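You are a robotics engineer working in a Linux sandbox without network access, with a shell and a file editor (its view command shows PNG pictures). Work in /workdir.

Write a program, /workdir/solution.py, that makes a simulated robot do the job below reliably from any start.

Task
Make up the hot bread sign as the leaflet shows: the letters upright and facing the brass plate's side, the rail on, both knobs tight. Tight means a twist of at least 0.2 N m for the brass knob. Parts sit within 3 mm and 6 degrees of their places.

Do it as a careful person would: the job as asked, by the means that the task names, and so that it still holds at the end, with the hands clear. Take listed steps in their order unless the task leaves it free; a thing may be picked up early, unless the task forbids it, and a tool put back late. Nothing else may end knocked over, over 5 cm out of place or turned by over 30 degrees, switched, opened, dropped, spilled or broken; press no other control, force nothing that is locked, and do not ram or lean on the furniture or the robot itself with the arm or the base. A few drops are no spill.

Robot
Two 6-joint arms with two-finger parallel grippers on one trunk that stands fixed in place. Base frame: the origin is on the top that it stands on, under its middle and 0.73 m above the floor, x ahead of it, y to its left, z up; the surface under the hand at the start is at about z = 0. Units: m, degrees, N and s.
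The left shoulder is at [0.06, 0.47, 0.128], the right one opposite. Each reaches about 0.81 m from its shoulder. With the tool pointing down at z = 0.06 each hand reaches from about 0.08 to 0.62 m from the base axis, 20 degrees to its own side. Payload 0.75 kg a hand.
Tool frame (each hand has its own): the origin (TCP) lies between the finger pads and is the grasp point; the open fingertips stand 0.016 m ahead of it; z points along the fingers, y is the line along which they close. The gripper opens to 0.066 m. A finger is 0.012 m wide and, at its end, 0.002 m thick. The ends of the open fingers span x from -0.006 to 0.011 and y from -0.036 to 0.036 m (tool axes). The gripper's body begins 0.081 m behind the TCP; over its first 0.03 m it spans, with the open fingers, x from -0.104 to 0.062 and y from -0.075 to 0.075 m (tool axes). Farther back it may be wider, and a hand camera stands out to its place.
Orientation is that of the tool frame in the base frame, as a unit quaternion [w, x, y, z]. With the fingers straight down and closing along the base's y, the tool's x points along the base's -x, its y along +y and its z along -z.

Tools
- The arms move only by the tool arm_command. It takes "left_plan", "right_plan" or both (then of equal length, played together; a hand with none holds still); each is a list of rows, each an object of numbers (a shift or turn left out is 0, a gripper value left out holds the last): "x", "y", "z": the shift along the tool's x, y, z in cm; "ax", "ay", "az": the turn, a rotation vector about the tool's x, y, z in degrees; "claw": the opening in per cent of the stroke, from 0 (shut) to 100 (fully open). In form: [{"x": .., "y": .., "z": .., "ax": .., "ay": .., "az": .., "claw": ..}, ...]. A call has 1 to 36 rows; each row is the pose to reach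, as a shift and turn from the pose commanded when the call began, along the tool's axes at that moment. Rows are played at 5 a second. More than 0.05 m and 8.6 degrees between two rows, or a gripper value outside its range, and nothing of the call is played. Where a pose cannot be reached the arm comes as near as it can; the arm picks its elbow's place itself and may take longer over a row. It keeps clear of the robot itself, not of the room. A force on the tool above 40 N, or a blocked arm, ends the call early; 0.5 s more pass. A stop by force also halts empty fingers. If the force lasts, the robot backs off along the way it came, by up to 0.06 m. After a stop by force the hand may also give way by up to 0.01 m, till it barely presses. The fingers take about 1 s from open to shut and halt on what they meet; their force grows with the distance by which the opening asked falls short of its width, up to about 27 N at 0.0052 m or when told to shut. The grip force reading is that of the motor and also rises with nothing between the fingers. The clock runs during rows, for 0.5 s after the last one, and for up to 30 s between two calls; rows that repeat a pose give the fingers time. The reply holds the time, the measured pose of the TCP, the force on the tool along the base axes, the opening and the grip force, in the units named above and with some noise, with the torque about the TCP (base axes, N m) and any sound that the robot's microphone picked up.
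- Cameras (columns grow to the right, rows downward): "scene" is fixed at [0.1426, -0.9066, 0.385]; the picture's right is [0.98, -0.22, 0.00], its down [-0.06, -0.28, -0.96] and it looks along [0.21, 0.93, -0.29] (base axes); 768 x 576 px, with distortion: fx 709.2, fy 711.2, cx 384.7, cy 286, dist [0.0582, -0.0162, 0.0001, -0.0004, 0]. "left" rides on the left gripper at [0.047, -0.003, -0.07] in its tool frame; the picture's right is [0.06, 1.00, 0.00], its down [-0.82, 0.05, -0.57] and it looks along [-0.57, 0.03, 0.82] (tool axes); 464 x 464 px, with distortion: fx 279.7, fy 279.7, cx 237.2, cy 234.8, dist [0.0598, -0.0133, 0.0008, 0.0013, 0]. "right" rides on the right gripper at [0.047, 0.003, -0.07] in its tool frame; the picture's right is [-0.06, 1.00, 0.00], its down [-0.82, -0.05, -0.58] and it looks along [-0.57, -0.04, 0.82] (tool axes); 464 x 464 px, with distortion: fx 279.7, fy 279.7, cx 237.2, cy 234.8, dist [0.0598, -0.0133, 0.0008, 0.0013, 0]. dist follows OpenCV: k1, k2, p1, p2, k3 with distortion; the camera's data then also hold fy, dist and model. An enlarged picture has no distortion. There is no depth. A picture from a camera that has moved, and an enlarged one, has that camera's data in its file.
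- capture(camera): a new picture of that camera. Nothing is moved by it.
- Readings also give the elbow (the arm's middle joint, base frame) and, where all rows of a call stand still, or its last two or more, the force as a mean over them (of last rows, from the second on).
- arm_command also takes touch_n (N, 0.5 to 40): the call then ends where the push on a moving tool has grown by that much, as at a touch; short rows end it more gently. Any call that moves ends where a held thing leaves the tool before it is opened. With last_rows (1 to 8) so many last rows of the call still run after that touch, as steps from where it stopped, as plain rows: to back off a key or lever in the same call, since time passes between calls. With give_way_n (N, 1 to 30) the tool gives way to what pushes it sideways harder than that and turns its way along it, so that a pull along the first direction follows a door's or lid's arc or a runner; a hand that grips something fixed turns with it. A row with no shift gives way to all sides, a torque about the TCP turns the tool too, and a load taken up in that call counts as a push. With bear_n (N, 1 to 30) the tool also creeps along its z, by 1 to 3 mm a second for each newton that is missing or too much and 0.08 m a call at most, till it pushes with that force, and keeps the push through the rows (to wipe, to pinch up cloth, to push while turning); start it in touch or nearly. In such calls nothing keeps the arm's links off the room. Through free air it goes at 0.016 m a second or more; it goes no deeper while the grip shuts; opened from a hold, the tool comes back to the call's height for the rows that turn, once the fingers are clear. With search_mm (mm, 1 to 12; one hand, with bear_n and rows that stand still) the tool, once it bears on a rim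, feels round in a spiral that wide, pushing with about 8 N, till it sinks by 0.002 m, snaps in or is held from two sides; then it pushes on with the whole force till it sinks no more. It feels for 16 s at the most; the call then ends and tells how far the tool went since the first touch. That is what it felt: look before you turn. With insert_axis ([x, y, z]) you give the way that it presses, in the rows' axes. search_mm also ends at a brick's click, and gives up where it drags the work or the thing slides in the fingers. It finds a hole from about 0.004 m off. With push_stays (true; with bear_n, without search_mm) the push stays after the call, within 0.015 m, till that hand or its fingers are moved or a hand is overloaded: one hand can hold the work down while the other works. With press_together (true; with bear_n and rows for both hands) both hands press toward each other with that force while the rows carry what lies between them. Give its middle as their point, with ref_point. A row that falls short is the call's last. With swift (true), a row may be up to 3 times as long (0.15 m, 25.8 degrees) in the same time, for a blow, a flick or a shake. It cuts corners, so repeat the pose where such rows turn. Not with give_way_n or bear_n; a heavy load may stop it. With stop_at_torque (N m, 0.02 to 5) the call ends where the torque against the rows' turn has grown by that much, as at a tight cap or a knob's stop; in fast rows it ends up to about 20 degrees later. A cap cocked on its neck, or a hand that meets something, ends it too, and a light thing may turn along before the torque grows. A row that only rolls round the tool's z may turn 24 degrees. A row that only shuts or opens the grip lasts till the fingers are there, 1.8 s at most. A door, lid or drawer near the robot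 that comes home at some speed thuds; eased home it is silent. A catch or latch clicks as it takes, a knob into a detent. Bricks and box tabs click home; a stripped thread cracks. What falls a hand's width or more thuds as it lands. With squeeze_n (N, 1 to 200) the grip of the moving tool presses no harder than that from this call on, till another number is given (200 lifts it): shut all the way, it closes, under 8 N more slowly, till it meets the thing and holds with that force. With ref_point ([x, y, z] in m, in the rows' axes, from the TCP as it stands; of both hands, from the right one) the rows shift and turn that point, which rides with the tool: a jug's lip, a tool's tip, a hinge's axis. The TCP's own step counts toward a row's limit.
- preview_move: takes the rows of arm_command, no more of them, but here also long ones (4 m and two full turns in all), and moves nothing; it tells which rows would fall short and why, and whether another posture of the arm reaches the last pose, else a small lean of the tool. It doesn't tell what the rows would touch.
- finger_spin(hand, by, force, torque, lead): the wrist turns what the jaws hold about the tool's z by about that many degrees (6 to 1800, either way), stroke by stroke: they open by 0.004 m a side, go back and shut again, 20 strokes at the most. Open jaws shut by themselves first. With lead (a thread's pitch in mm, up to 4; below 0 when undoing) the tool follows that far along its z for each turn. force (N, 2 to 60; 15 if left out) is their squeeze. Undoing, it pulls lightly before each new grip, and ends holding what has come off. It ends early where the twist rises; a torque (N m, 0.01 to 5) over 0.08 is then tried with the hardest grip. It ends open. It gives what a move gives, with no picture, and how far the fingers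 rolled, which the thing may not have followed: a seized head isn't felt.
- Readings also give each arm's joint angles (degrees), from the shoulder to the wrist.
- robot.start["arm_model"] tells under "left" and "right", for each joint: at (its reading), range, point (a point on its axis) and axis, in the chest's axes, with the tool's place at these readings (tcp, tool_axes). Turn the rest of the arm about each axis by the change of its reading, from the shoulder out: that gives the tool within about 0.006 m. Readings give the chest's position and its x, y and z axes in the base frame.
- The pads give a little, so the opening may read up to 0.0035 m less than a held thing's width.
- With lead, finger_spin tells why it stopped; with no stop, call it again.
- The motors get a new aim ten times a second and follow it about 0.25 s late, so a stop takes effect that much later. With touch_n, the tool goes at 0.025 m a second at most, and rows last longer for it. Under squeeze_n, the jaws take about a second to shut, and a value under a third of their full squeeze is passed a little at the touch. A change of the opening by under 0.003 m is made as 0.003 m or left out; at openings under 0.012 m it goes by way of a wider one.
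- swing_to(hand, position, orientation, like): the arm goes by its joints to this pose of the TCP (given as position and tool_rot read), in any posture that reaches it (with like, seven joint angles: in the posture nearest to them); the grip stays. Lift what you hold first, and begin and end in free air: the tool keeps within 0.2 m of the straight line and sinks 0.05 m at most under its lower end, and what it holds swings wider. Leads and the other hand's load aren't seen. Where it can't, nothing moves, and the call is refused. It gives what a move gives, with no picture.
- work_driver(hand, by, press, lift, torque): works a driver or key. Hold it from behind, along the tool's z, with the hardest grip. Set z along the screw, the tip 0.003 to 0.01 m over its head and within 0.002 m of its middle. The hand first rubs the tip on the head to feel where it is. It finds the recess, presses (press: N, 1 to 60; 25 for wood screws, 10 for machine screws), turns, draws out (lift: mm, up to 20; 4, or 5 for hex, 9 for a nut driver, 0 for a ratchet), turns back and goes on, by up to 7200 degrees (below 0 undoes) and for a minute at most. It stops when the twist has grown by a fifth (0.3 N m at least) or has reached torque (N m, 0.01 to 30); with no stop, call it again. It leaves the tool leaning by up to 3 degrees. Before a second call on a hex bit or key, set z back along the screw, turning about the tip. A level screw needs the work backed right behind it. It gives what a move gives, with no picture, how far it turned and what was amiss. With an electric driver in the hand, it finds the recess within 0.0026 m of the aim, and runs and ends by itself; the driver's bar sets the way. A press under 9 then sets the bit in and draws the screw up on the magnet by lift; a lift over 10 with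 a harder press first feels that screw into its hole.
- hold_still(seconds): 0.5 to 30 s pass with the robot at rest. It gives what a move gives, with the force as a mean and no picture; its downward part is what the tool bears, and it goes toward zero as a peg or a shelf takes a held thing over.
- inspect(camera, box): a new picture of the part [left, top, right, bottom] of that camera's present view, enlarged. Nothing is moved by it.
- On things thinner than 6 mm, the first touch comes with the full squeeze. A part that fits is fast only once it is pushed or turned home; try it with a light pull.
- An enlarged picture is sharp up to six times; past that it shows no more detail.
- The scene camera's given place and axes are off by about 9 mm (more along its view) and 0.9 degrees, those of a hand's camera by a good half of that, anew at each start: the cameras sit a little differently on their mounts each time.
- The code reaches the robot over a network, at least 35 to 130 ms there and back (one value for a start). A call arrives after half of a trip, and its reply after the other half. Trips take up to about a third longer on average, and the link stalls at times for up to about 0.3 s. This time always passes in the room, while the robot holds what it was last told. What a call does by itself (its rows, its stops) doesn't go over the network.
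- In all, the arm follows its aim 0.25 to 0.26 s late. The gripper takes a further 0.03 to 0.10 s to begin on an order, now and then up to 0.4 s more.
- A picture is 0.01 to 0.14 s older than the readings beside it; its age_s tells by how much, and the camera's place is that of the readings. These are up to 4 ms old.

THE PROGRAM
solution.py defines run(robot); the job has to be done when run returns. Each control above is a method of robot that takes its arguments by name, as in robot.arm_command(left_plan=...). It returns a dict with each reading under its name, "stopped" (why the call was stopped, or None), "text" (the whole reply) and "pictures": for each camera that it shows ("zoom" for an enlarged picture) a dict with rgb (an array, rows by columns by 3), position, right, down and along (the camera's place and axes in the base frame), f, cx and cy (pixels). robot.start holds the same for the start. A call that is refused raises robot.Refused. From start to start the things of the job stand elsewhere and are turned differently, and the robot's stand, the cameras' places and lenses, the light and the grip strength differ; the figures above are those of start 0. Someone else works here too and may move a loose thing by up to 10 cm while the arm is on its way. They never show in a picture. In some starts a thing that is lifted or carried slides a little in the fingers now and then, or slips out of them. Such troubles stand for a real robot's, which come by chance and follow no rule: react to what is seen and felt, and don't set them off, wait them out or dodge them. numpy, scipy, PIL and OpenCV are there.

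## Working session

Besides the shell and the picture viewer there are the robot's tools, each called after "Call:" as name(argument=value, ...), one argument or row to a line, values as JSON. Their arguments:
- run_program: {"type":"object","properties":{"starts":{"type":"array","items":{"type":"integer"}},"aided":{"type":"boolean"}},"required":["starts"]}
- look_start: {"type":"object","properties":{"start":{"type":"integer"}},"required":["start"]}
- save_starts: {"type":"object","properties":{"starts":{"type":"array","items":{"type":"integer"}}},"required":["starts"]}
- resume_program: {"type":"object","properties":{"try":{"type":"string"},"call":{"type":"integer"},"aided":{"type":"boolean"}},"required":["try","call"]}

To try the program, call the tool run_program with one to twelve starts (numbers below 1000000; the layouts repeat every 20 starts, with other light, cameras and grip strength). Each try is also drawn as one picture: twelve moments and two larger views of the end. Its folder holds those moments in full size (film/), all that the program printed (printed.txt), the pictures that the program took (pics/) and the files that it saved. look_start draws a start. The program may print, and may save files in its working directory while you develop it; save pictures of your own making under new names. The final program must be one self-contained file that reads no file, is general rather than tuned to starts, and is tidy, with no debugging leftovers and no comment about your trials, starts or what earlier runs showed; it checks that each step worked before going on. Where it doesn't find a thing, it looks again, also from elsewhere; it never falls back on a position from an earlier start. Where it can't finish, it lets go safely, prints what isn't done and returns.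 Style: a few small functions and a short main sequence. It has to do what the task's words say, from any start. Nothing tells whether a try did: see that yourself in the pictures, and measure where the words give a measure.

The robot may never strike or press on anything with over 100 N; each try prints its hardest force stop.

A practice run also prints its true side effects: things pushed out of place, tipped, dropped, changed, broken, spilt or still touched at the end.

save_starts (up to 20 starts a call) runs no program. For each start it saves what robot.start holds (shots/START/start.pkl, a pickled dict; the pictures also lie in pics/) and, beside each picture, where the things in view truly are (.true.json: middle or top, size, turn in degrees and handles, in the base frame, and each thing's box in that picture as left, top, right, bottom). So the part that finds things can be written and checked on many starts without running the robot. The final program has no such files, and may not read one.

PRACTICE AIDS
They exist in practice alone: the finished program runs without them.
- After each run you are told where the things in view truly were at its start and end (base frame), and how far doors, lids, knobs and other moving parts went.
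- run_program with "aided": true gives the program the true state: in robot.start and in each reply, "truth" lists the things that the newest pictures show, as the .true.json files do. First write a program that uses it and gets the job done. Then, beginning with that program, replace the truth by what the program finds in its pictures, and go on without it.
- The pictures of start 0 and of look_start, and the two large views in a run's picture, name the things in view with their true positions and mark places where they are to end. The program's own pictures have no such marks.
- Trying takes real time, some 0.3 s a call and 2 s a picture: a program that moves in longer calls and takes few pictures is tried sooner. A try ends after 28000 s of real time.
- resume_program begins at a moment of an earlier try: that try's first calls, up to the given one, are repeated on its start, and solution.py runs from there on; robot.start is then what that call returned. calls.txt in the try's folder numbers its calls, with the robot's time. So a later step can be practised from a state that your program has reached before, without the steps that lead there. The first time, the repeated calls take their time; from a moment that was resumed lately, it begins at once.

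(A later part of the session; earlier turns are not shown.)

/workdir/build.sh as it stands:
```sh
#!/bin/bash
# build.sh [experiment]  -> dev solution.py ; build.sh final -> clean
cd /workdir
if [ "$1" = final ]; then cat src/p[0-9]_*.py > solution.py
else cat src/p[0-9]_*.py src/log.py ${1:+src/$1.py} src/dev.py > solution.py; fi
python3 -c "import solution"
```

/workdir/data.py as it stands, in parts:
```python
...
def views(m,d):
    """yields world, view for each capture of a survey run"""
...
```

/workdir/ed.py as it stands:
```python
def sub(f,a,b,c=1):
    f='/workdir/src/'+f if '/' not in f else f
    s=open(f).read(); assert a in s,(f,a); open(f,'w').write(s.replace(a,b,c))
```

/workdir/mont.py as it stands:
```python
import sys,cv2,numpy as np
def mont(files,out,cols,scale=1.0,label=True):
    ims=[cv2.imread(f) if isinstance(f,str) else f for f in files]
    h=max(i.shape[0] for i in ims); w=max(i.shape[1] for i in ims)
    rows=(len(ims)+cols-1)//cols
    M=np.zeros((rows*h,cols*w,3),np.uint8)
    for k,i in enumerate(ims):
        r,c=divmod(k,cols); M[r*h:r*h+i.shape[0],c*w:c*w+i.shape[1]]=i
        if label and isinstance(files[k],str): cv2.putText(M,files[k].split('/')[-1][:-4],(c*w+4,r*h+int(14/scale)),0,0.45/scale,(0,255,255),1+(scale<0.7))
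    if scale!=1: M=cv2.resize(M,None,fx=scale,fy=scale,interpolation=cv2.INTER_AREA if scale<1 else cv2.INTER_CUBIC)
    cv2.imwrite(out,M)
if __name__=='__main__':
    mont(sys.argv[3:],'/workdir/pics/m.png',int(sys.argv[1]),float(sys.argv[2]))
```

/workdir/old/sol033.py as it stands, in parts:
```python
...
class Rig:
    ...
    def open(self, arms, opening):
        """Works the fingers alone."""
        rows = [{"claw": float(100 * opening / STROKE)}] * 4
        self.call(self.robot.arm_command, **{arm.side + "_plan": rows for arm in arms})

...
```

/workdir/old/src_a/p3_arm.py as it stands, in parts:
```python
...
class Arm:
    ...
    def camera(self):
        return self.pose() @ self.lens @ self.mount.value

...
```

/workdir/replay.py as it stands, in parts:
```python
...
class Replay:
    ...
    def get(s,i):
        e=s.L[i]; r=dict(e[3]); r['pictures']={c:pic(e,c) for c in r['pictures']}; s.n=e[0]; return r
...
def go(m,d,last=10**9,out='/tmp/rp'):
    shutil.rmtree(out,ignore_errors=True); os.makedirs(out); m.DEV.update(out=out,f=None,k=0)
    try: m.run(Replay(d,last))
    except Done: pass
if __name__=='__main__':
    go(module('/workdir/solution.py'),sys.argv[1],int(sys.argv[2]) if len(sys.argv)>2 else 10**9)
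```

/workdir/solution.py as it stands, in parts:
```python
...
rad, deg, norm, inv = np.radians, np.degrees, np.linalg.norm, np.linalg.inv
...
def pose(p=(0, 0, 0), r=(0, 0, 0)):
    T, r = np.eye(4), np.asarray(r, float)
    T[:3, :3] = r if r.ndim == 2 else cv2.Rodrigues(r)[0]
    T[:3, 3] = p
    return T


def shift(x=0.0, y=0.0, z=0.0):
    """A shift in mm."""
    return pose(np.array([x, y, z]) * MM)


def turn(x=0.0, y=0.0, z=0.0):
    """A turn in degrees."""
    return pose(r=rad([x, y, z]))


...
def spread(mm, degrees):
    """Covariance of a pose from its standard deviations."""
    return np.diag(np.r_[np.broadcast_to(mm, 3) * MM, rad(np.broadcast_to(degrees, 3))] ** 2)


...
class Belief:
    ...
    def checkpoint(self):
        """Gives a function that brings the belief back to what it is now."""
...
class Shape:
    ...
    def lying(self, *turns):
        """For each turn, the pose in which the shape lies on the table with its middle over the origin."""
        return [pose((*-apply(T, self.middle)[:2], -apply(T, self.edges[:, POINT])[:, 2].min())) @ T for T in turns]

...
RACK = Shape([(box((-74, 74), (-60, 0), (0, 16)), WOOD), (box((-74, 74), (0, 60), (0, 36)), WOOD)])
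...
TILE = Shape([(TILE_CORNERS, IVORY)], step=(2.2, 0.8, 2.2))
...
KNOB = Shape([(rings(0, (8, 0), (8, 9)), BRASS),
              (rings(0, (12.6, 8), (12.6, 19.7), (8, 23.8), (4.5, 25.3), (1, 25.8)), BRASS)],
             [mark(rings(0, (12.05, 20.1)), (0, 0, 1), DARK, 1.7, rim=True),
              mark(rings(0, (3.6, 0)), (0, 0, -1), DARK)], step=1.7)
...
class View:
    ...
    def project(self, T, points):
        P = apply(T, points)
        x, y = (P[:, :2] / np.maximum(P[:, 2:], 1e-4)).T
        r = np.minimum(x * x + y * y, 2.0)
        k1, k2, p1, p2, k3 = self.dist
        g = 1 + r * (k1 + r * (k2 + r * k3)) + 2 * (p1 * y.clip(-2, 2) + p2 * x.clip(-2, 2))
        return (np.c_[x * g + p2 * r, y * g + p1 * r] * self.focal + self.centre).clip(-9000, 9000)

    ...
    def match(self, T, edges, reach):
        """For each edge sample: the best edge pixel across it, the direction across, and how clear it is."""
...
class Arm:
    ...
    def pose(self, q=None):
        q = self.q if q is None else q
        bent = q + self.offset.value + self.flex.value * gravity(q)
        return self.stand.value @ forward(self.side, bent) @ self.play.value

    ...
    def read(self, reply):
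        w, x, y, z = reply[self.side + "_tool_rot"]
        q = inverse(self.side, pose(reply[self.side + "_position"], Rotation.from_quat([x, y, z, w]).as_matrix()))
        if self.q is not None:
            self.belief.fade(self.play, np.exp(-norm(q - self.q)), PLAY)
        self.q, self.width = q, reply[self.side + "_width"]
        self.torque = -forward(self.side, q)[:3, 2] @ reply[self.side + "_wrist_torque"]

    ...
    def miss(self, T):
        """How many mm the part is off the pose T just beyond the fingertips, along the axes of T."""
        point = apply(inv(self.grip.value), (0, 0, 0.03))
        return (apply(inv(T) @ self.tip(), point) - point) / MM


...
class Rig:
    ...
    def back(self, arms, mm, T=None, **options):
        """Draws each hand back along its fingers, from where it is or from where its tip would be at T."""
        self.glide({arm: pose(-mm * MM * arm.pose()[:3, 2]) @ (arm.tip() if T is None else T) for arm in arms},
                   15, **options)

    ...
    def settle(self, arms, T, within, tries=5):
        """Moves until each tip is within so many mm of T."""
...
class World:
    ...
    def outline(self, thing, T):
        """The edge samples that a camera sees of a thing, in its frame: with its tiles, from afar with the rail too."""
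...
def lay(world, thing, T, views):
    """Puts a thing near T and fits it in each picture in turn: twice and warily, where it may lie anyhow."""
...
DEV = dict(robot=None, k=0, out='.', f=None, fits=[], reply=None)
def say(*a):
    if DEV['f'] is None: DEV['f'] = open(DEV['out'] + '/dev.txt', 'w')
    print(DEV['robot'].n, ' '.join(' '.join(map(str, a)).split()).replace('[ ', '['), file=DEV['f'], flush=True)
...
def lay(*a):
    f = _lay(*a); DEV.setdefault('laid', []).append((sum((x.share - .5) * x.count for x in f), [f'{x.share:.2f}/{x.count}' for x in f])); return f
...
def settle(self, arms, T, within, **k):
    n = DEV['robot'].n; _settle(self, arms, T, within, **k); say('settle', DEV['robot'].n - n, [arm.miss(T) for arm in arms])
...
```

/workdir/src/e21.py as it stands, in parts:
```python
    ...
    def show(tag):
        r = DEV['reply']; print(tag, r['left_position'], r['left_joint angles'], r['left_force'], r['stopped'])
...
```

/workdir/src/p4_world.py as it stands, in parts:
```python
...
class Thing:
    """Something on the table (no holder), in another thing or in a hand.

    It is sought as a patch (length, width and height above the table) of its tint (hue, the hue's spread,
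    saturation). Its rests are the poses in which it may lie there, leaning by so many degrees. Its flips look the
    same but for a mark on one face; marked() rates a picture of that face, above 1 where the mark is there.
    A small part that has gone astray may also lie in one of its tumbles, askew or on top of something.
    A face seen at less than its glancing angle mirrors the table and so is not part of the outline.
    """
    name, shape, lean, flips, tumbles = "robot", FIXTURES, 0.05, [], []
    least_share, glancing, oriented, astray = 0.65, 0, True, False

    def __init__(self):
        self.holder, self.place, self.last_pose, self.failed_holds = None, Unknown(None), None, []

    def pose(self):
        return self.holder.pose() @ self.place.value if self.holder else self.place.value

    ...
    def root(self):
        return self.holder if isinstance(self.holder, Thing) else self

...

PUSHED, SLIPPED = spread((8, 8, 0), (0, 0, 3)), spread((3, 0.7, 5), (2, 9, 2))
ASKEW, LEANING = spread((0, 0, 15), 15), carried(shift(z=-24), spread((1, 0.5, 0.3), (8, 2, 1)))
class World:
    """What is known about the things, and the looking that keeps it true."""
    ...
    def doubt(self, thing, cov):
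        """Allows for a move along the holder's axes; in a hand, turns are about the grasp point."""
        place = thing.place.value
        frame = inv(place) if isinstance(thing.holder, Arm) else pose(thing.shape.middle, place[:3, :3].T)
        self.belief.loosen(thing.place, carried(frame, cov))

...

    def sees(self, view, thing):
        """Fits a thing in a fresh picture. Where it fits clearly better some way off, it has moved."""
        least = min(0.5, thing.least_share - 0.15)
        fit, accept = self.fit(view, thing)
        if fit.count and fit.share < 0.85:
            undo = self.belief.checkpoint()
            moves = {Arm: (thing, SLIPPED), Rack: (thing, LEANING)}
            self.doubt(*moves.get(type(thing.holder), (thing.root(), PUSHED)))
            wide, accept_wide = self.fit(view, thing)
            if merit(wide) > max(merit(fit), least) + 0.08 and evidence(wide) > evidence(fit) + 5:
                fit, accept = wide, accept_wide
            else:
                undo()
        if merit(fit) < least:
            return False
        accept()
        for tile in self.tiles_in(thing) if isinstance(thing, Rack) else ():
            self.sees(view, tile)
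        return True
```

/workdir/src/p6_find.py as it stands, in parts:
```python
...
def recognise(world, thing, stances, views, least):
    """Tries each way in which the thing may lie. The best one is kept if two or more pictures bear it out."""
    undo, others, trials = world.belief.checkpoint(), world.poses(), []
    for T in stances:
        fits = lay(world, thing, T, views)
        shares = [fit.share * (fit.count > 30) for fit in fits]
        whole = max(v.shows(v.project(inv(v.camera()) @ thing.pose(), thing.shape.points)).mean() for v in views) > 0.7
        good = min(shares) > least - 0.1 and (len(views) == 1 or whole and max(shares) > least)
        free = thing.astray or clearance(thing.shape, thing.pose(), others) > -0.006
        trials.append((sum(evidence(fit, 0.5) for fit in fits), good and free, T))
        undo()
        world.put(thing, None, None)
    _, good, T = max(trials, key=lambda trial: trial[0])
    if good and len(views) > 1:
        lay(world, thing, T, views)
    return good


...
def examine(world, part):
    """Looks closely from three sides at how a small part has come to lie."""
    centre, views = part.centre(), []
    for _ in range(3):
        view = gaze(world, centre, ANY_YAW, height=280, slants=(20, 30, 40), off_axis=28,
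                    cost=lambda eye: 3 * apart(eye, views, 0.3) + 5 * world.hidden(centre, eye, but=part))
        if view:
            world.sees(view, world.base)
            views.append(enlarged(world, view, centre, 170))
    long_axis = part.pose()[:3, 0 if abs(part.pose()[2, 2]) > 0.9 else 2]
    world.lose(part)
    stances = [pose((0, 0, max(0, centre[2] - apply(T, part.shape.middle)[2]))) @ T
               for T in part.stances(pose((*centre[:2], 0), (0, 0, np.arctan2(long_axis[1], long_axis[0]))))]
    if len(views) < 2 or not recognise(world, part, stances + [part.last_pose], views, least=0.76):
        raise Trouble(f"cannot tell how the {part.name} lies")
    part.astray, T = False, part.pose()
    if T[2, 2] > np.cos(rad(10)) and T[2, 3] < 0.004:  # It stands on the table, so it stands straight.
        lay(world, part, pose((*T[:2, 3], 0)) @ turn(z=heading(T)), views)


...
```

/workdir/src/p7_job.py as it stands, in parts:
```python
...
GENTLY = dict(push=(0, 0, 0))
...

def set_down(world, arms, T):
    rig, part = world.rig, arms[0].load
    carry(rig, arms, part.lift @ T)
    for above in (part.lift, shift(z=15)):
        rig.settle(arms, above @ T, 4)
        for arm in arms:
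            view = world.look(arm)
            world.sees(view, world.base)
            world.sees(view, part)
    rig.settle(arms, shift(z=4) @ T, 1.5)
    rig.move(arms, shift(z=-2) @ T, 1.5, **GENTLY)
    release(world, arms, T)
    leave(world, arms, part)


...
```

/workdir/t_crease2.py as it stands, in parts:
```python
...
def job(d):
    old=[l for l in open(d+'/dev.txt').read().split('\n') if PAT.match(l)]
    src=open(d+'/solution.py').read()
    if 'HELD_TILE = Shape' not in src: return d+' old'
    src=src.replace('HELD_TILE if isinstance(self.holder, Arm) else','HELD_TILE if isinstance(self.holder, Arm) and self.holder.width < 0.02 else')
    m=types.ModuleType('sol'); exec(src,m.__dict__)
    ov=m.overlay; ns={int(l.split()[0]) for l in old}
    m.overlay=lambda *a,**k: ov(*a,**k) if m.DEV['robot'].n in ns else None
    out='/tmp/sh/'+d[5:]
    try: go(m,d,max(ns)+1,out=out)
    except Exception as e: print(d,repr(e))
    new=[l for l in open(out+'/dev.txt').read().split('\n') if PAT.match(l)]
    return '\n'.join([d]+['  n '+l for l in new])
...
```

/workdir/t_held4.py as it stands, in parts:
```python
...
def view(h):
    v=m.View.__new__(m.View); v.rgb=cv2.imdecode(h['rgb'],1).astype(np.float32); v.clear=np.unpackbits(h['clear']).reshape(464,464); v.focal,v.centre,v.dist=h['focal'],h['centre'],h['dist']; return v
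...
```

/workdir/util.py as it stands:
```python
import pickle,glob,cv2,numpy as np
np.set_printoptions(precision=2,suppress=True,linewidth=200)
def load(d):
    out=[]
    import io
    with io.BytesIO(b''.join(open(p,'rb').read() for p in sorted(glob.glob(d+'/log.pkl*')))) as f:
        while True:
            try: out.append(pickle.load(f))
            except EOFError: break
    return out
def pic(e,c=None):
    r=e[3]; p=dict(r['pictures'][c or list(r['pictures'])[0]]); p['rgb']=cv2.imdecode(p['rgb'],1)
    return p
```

```bash
cd /workdir && cat > t_kv.py <<'EOF'
import sys,types
from replay import *
from mont import mont
def job(d,last):
    m=types.ModuleType('sol'); exec(open(d+'/solution.py').read(),m.__dict__); m.overlay=lambda *a,**k:None
    ims=[]; lay=m.lay; done=set()
    def lay2(world,thing,T,views):
        f=lay(world,thing,T,views)
        if thing.name=='knob' and views[0].n not in done and f[0].count>30:
            v=views[0]; done.add(v.n)
            Tc=m.inv(v.camera())@thing.pose(); E=world.outline(thing,Tc); px=v.project(Tc,E[:,:3]); c=px.mean(0); k=8; R=24
            M=np.array([[k,0,k*(R-c[0])],[0,k,k*(R-c[1])]])
            im=cv2.warpAffine(v.rgb[...,::-1].astype(np.uint8),M,(2*R*k,2*R*k),flags=cv2.INTER_CUBIC)
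            h,n,w=v.match(Tc,E,2)
            for p,hh,ww in zip(px,h,w):
                q=M@np.r_[p,1]; cv2.circle(im,tuple(int(x) for x in q),2,(0,int(255*ww),int(255*(1-ww))) if m.norm(hh-p)<1.2 else (255,0,0),-1)
            cv2.putText(im,f'{d[-6:]} {v.n} {f[0].share:.2f}/{f[0].count} {c.round()}',(4,14),0,.5,(0,0,0),1)
            ims.append(im)
        return f
    m.lay=lay2
    go(m,d,last,out='/tmp/sh/'+d[5:]); return ims
ims=job('runs/060_start777777',108)[:8]+job('runs/060_start513',97)[:8]
mont(ims,'pics/m.png',4)
EOF
export OMP_NUM_THREADS=1 OPENBLAS_NUM_THREADS=1; python3 t_kv.py
```

```text
(no output)
```

View /workdir/pics/m.png

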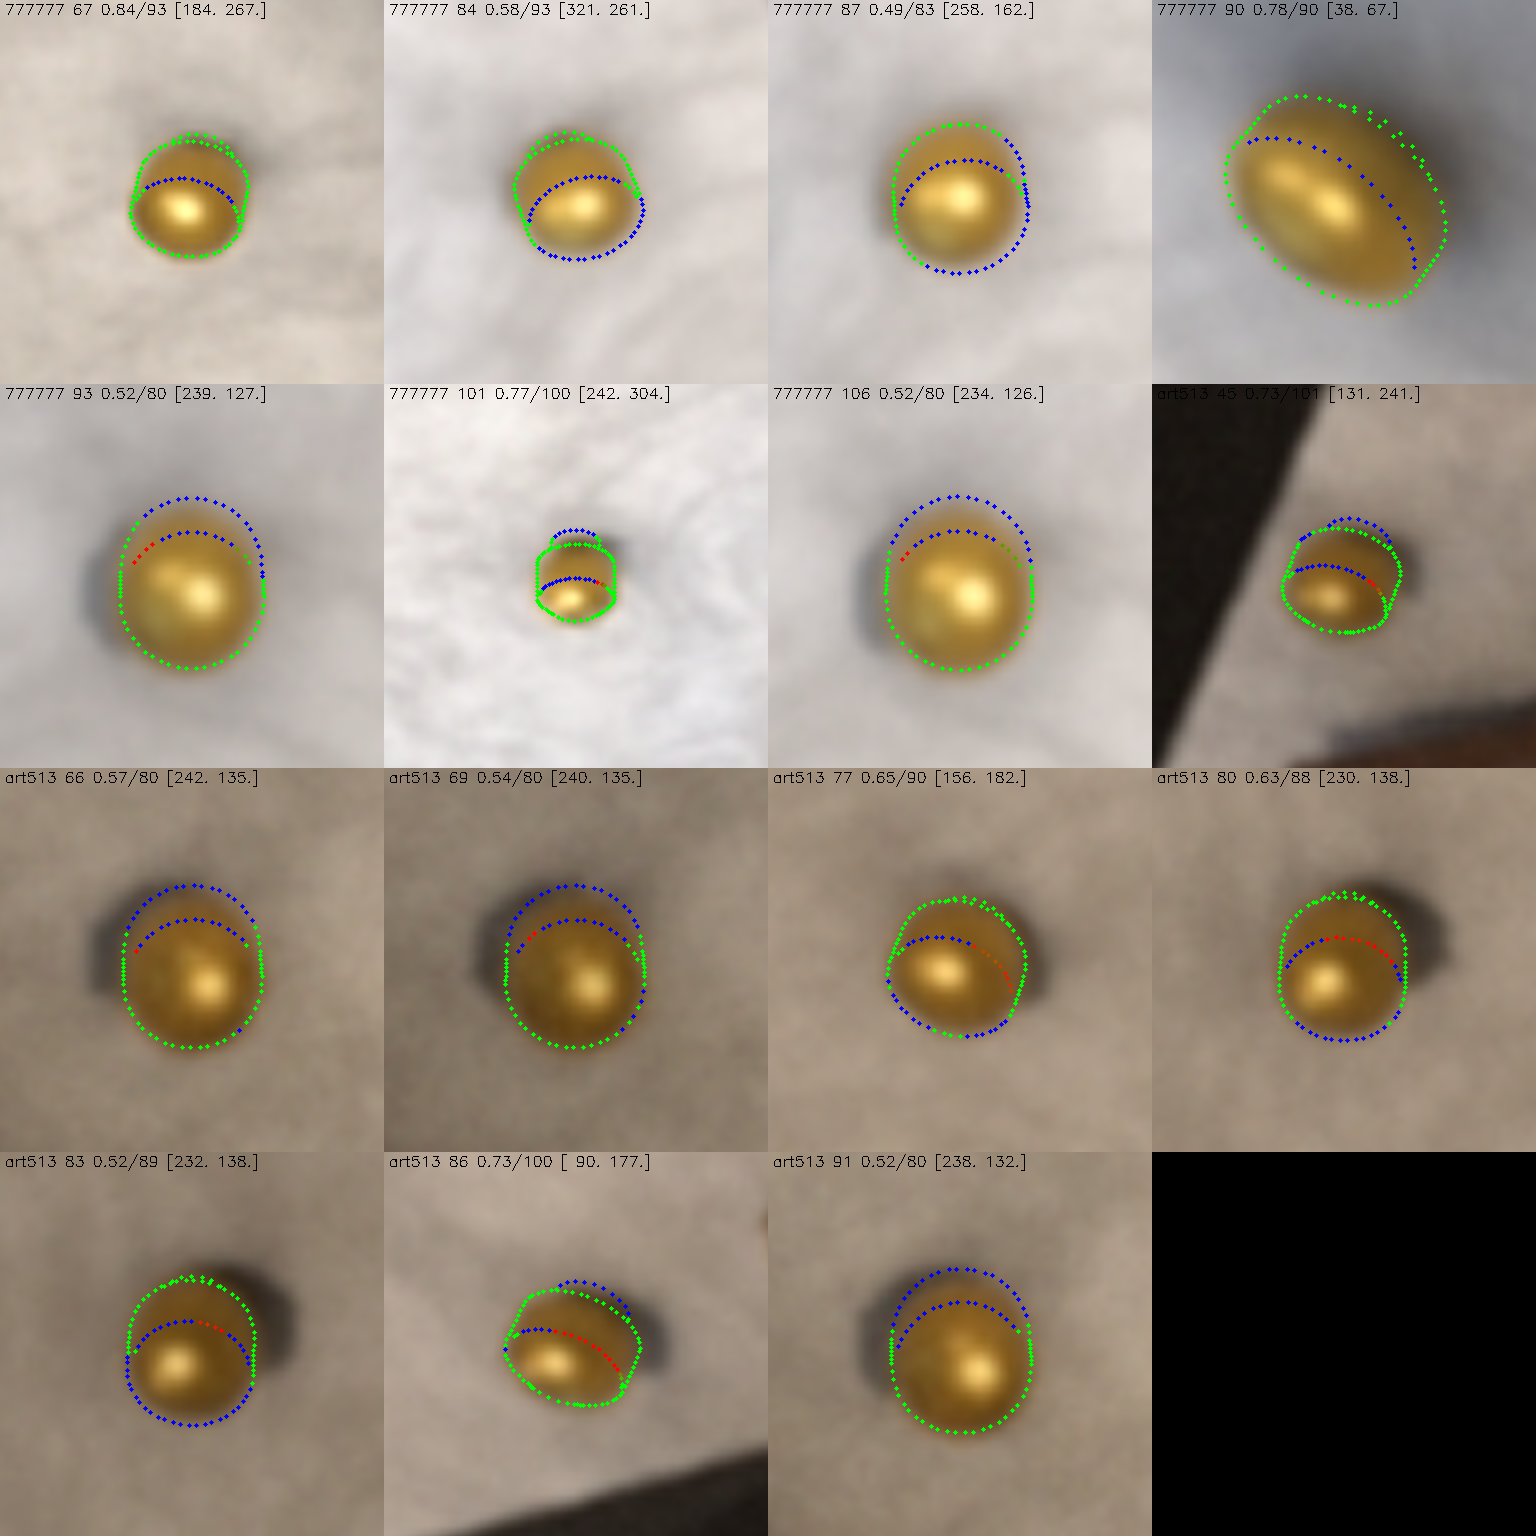

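```bash
cd /workdir && cat > t_kstat.py <<'EOF'
import glob,re,os,sys,numpy as np
T1=[];F1=[];T2=[];F2=[]
for d in sorted(glob.glob('runs/0[3456]*')):
    if not os.path.exists(d+'/dev.txt'): continue
    if '12.05, 20.1' not in open(d+'/solution.py').read(): continue
    s=open(d+'/dev.txt').read()
    if 'LETTERS' not in s: continue
    K=[np.array(x.split(),float) for x in re.findall(r'FOUND knob \[([^\]]*)\]',s)]
    for l in s[:s.index('LETTERS')].split('\n'):
        m=re.match(r'\d+ recognise knob (\d) \w+ (.*?) \[([^\]]*)\]',l)
        if not m: continue
        p=np.array(m[3].split(),float); sh=[float(x.split('/')[0])*(int(x.split('/')[1])>30) for x in m[2].split()]
        true=min(np.linalg.norm(p-k) for k in K)<30
        ((T1 if true else F1) if m[1]=='1' else (T2 if true else F2)).append((min(sh),max(sh),d,l))
print(len(T1),len(F1),len(T2),len(F2))
print('T1',np.percentile([t[0] for t in T1 if t[0]],(0,2,5,10,25,50)).round(2))
print('T2 min',np.percentile([t[0] for t in T2 if t[0]],(0,2,5,10,25,50)).round(2),'max',np.percentile([t[1] for t in T2 if t[0]],(0,2,5,10,25,50)).round(2))
for f in sorted(F1)[-8:]: print(f[2:])
for f in sorted(F2)[-5:]: print(f[2:])
import collections
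print(collections.Counter(t[2] for t in T2 if 0<t[0]<.62).most_common(30))
EOF
python3 t_kstat.py; grep -n "least_share" src/p*.py | cut -c1-170
```

```text
462 32 508 45
T1 [0.49 0.54 0.57 0.6  0.7  0.78]
T2 min [0.25 0.49 0.51 0.53 0.56 0.63] max [0.55 0.61 0.63 0.66 0.74 0.8 ]
('runs/034_start167', '54 recognise knob 1 True 0.71/102 [704. 120. 0.] [0. 0. 0.]')
('runs/034_start167', '64 recognise knob 1 True 0.71/102 [704. 120. 0.] [0. 0. 0.]')
('runs/035_start167', '54 recognise knob 1 True 0.71/102 [704. 120. 0.] [0. 0. 0.]')
('runs/035_start167', '64 recognise knob 1 True 0.71/102 [704. 120. 0.] [0. 0. 0.]')
('runs/036_start190', '54 recognise knob 1 True 0.71/100 [680. 160. 0.] [0. 0. 0.]')
('runs/036_start190', '59 recognise knob 1 True 0.71/100 [680. 160. 0.] [0. 0. 0.]')
('runs/037_start190', '54 recognise knob 1 True 0.71/100 [676. 156. 0.] [0. 0. 0.]')
('runs/037_start190', '59 recognise knob 1 True 0.71/100 [680. 160. 0.] [0. 0. 0.]')
('runs/034_start167', '69 recognise knob 2 False 0.59/92 0.42/100 [604. 48. 0.] [0. 0. 0.]')
('runs/030_start167', '59 recognise knob 2 False 0.50/92 0.43/100 [600. 48. 0.] [0. 0. 0.]')
('runs/030_start167', '69 recognise knob 2 False 0.55/92 0.43/100 [604. 48. 0.] [0. 0. 0.]')
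('runs/051_start423', '57 recognise knob 2 False 0.57/95 0.45/99 [608. 120. 0.] [0. 0. 0.]')
('runs/051_start423', '60 recognise knob 2 False 0.53/92 0.49/96 [608. 120. 0.] [0. 0. 0.]')
[('runs/060_start513', 42), ('runs/036_start187', 28), ('runs/060_start777777', 22), ('runs/036_start197', 20), ('runs/034_start152', 11), ('runs/037_start197', 8), ('runs/045_start152', 8), ('runs/049_start152', 8), ('runs/049_start402', 8), ('runs/051_start420', 8), ('runs/045_start183', 7), ('runs/038_start213', 6), ('runs/033_start152', 5), ('runs/036_start188', 5), ('runs/030_start105', 4), ('runs/030_start125', 4), ('runs/037_start183', 4), ('runs/046_start187', 4), ('runs/033_start169', 3), ('runs/044_start246', 3), ('runs/045_start246', 3), ('runs/046_start152', 3), ('runs/046_start246', 3), ('runs/050_start408', 3), ('runs/030_start160', 2), ('runs/049_start228', 2), ('runs/030_start123', 1), ('runs/033_start123', 1), ('runs/045_start266', 1), ('runs/045_start286', 1)]
src/p4_world.py:35:    least_share, glancing, oriented, astray = 0.65, 0, True, False
src/p4_world.py:77:    rests, least_share = RACK.lying(*(turn(z=yaw) for yaw in range(0, 360, 90))), 0.76
src/p4_world.py:87:    rests, lean, least_share = [turn(z=yaw) @ shift(-50, -80) for yaw in (0, 180)], 1, 0.52
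src/p4_world.py:108:    rests, lean, least_share = TILE.lying(turn()), 2, 0.86
src/p4_world.py:156:    rests, least_share = KNOB.lying(turn()), 0.72
src/p4_world.py:271:        least = min(0.5, thing.least_share - 0.15)
src/p6_find.py:81:        return any(recognise(world, thing, thing.stances(T), views, least=thing.least_share) for T in places)
src/p6_find.py:190:    return view and world.sees(view, thing.root()) and world.fit(view, thing)[0].share > thing.least_share - 0.12
```

```bash
cd /workdir && grep -h "MISSES knob" runs/04[5-9]*/dev.txt runs/05*/dev.txt | cut -c1-120 | head -30; python3 - <<'EOF'
import glob,re,numpy as np
S=[]
for d in glob.glob('/workdir/runs/04[5-9]*/dev.txt')+glob.glob('/workdir/runs/05*/dev.txt'):
    for l in open(d):
        m=re.match(r'\d+ . sees knob ([\d.]+)/(\d+)',l)
        if m: S.append(float(m[1]))
print(len(S),np.percentile(S,(0,0.5,1,2,5,10,50)))
EOF
for t in base rail "rail rest" "letter rack" leaflet; do echo $t; grep -c "recognise $t 2 False" runs/04[5-9]*/dev.txt runs/05*/dev.txt runs/06*/dev.txt | awk -F: '$2>2' | sed 's/runs.//; s/.dev.txt//' | tr '\n' ' '; echo; done
```

```text
827 l MISSES knob 0.21/72 0.36/62 -> [-192. -0. 91.] [0. 0. 30.]
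787 l MISSES knob 0.00/76 0.13/78 -> [518.6 428.1 -0. ] [0. -0. 3.9]
619 r MISSES knob 0.00/76 0.00/78 -> [452.7 -365.2 -0. ] [-0. -0. 3.1]
644 r MISSES knob 0.09/89 0.33/78 -> [-192. 0. 91.] [0. 0. 0.]
767 r MISSES knob 0.03/76 0.20/80 -> [150.7 -0.6 -0. ] [0. -0. -30.4]
526 l MISSES knob 0.01/109 0.20/53 -> [323.8 75.8 26.3] [-177.5 -0.1 -86.2]
709 l MISSES knob 0.00/76 0.00/76 -> [183.9 370.3 -0. ] [0. -0. -1.6]
592 r MISSES knob 0.00/74 -0.00/76 -> [359.7 -249.7 -0. ] [0. -0. 4.]
733 r MISSES knob 0.00/72 0.00/74 -> [453.7 -363.5 -0. ] [0. -0. 1.9]
692 r MISSES knob -0.00/76 -0.00/76 -> [251.7 -329.2 -0. ] [-0. -0. -1.2]
448 r MISSES knob -0.00/74 0.02/68 -> [572. -259.3 -0. ] [-0. -0. -2.7]
739 l MISSES knob 0.08/74 0.19/59 -> [150.5 0.4 -0. ] [-0. -0. 0.3]
2074 [0.03    0.58365 0.64    0.69    0.74    0.78    0.91   ]
base

rail

rail rest
045_start246:8 045_start266:8 046_start266:8 050_start406:4 051_start426:34 
letter rack
060_start515:4 
leaflet
049_start403:3 051_start423:3 
```

```bash
cd /workdir && python3 - <<'EOF'
from ed import sub
sub('p7_job.py','''def set_down(world, arms, T):''','''def touch_down(rig, arms, T):
    """Lowers a part until the table holds the hand back."""
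    rig.settle(arms, shift(z=4) @ T, 1.5)
    for goal in (shift(z=-beyond) @ T for beyond in range(2, 14, 2)):
        rig.move(arms, goal, 1.5, **GENTLY)
        if any(goal[2, :3] @ arm.miss(goal) > 1 for arm in arms):
            return


def set_down(world, arms, T):''')
sub('p7_job.py','''    rig.settle(arms, shift(z=4) @ T, 1.5)
    rig.move(arms, shift(z=-2) @ T, 1.5, **GENTLY)
    release''','''    touch_down(rig, arms, T)
    release''')
sub('p4_world.py','least_share, glancing, oriented, astray = 0.65, 0, True, False','least_shares, glancing, oriented, astray = (0.55, 0.65), 0, True, False')
sub('p4_world.py','rests, least_share = RACK.lying(*(turn(z=yaw) for yaw in range(0, 360, 90))), 0.76','rests, least_shares = RACK.lying(*(turn(z=yaw) for yaw in range(0, 360, 90))), (0.66, 0.76)')
sub('p4_world.py','rests, lean, least_share = [turn(z=yaw) @ shift(-50, -80) for yaw in (0, 180)], 1, 0.52','rests, lean, least_shares = [turn(z=yaw) @ shift(-50, -80) for yaw in (0, 180)], 1, (0.42, 0.52)')
sub('p4_world.py','rests, lean, least_share = TILE.lying(turn()), 2, 0.86','rests, lean, least_shares = TILE.lying(turn()), 2, (0.76, 0.86)')
sub('p4_world.py','rests, least_share = KNOB.lying(turn()), 0.72','rests, least_shares = KNOB.lying(turn()), (0.48, 0.68)')
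sub('p4_world.py','''    A face seen at less than its glancing angle mirrors the table and so is not part of the outline.
''','''    A face seen at less than its glancing angle mirrors the table and so is not part of the outline.
    Its least shares tell how much of the outline the poorest picture and the best one have to show.
''')
sub('p4_world.py','''        least = min(0.5, thing.least_share - 0.15)
        fit, accept = self.fit(view, thing)
        if fit.count and fit.share < 0.85:
            undo = self.belief.checkpoint()
            moves = {Arm: (thing, SLIPPED), Rack: (thing, LEANING)}
            self.doubt(*moves.get(type(thing.holder), (thing.root(), PUSHED)))
            wide, accept_wide = self.fit(view, thing)
''','''        least = min(0.5, max(thing.least_shares) - 0.15)
        own_moves = {Arm: (SLID, SLIPPED), Rack: (LEANING,)}.get(type(thing.holder))
        fit, accept = self.fit(view, thing)
        for move in own_moves or (PUSHED,):
            if not fit.count or fit.share >= 0.85:
                break
            undo = self.belief.checkpoint()
            self.doubt(thing if own_moves else thing.root(), move)
            wide, accept_wide = self.fit(view, thing)
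''')
sub('p4_world.py','PUSHED, SLIPPED = spread((8, 8, 0), (0, 0, 3)), spread((3, 0.7, 5), (2, 9, 2))','PUSHED, SLID, SLIPPED = spread((8, 8, 0), (0, 0, 3)), spread((0.5, 0.3, 3), 0.5), spread((3, 0.7, 5), (2, 9, 2))')
sub('p6_find.py','good = min(shares) > least - 0.1 and (len(views) == 1 or whole and max(shares) > least)','good = min(shares) > min(least) and (len(views) == 1 or whole and max(shares) > max(least))')
sub('p6_find.py','least=thing.least_share)','least=thing.least_shares)')
sub('p6_find.py','views, least=0.76)','views, least=(0.66, 0.76))')
sub('p6_find.py','> thing.least_share - 0.12','> max(thing.least_shares) - 0.12')
EOF
grep -n "least_share\b" src/*.py; ./build.sh; awk 'length>120' src/p*.py
cat > t_slid.py <<'EOF'
import sys,re,glob,os,types,pickle
from replay import *
from multiprocessing import Pool
NEW=open('solution.py').read()
def job(d):
    src=open(d+'/solution.py').read()
    m=types.ModuleType('sol'); exec(src,m.__dict__); m.overlay=lambda *a,**k:None
    i=NEW.index('    def sees(self'); j=NEW.index('\n\n\n',i)
    m.SLID=m.spread((0.5,0.3,3),0.5)
    exec('class W:\n'+NEW[i:j].replace('max(thing.least_shares)','thing.least_share'),m.__dict__)
    old=m.World.sees; R=[]
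    def sees(self,view,thing):
        if not isinstance(thing.holder,m.Arm): return old(self,view,thing)
        undo=self.belief.checkpoint(); m.DEV['fits']=[]; r1=m.W.sees(self,view,thing); f1=m.DEV['fits']; T1=thing.place.value.copy(); undo()
        r=old(self,view,thing); D=m.inv(T1)@thing.place.value
        if r!=r1 or m.norm(D[:3,3])>1e-5: R.append(f"{d} {view.n} {thing.name} OLD {r} {' '.join(m.DEV['fits'])} NEW {r1} {' '.join(f1)}")
        return r
    m.World.sees=sees
    try: go(m,d,out='/tmp/sh/'+d[5:])
    except Exception as e: R.append(d+repr(e))
    return '\n'.join(' '.join(r.split()) for r in R+[f'{d} end {m.DEV["robot"].n}'])
if __name__=='__main__':
    D=[d for d in sorted(glob.glob('runs/049*')+glob.glob('runs/05*')+glob.glob('runs/060*'))[::-1] if os.path.exists(d+'/dev.txt')]
    with Pool(2) as P:
        for r in P.imap(job,D): print(r,flush=True)
EOF
export OMP_NUM_THREADS=1 OPENBLAS_NUM_THREADS=1; nohup python3 t_slid.py > /tmp/slid.txt 2>&1 &
sleep 560; cat /tmp/slid.txt | cut -c6-230
```

```text
060_start777777FileNotFoundError(2, 'No such file or directory')
060_start777777 end 343
060_start515 126 tile OLD True 0.63/59 0.96/72 d[ -0.3 2.3 -12.5] [4. 0.3 0. ] NEW True 0.63/59 0.98/64 d[ 0.1 -0.1 -4.9] [-0. -0.2 -0. ]
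060_start515FileNotFoundError(2, 'No such file or directory')
060_start515 end 325
060_start513FileNotFoundError(2, 'No such file or directory')
060_start513 end 354
060_start47231FileNotFoundError(2, 'No such file or directory')
060_start47231 end 184
051_start444 122 tile OLD True 0.81/81 0.91/80 d[-1.9 0.5 -1.5] [ 0.7 2.7 -0.4] NEW True 0.81/81 0.90/80 d[-1.9 0.5 -1.3] [ 0.7 2.6 -0.2]
051_start444 end 976
051_start436 end 929
051_start432 183 tile OLD True 0.82/63 1.00/64 d[-0.5 0.2 -2.2] [0.1 0.5 0. ] NEW True 0.82/63 0.98/63 d[-0.3 0.1 -2. ] [ 0.1 0.4 -0.1]
051_start432 end 987
051_start430 end 1147
051_start426 280 tile OLD True 0.70/66 0.97/70 d[-0.8 0.4 -2.4] [ 0.6 1.8 -1. ] NEW True 0.70/66 0.96/70 d[-0.8 0.2 -2.8] [ 0.2 1.2 -0.4]
051_start426 end 1176
051_start424 end 907
051_start423 end 1001
051_start422 214 tile OLD True 0.67/65 0.98/66 d[ 2.5 1.3 -3.2] [ 1.7 -2.7 -0.5] NEW True 0.67/65 0.97/67 d[ 2.4 1.2 -3. ] [ 1.4 -2.4 -0.2]
051_start422 341 tile OLD True 0.85/65 0.98/65 d[ 1.8 1.2 -3.2] [ 1.6 -2.1 -0.1] NEW True 0.85/65 0.97/66 d[ 1.8 1.1 -2.9] [ 1.4 -1.9 0. ]
051_start422 end 916
```

```bash
cd /workdir && pkill -f t_slid.py; sed -i 's/spread((0.5, 0.3, 3), 0.5)/spread((0.3, 0.2, 3), 0.1)/' src/p4_world.py; sed -i 's/m.spread((0.5,0.3,3),0.5)/m.spread((0.3,0.2,3),0.1)/' t_slid.py; ./build.sh; export OMP_NUM_THREADS=1 OPENBLAS_NUM_THREADS=1; nohup python3 t_slid.py > /tmp/slid.txt 2>&1 &
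sleep 570; cat /tmp/slid.txt | grep -v " end \|Error" | cut -c6-230
```

```text
060_start515 126 tile OLD True 0.63/59 0.96/72 d[ -0.3 2.3 -12.5] [4. 0.3 0. ] NEW True 0.63/59 0.98/64 d[ 0.1 -0.1 -4.9] [-0. -0.2 -0. ]
051_start444 122 tile OLD True 0.81/81 0.91/80 d[-1.9 0.5 -1.5] [ 0.7 2.7 -0.4] NEW True 0.81/81 0.90/80 d[-1.9 0.6 -1.3] [ 0.7 2.5 -0.1]
051_start432 183 tile OLD True 0.82/63 1.00/64 d[-0.5 0.2 -2.2] [0.1 0.5 0. ] NEW True 0.82/63 0.98/63 d[-0.1 0.1 -2. ] [ 0. 0.3 -0.1]
051_start426 280 tile OLD True 0.70/66 0.97/70 d[-0.8 0.4 -2.4] [ 0.6 1.8 -1. ] NEW True 0.70/66 0.94/68 d[-0.6 0.1 -3.3] [-0.1 0.1 -0. ]
051_start422 214 tile OLD True 0.67/65 0.98/66 d[ 2.5 1.3 -3.2] [ 1.7 -2.7 -0.5] NEW True 0.67/65 0.97/67 d[ 2.4 1.1 -3.1] [ 1.3 -2.4 -0.2]
051_start422 341 tile OLD True 0.85/65 0.98/65 d[ 1.8 1.2 -3.2] [ 1.6 -2.1 -0.1] NEW True 0.85/65 0.97/66 d[ 1.7 1.1 -2.9] [ 1.3 -1.8 -0. ]
```

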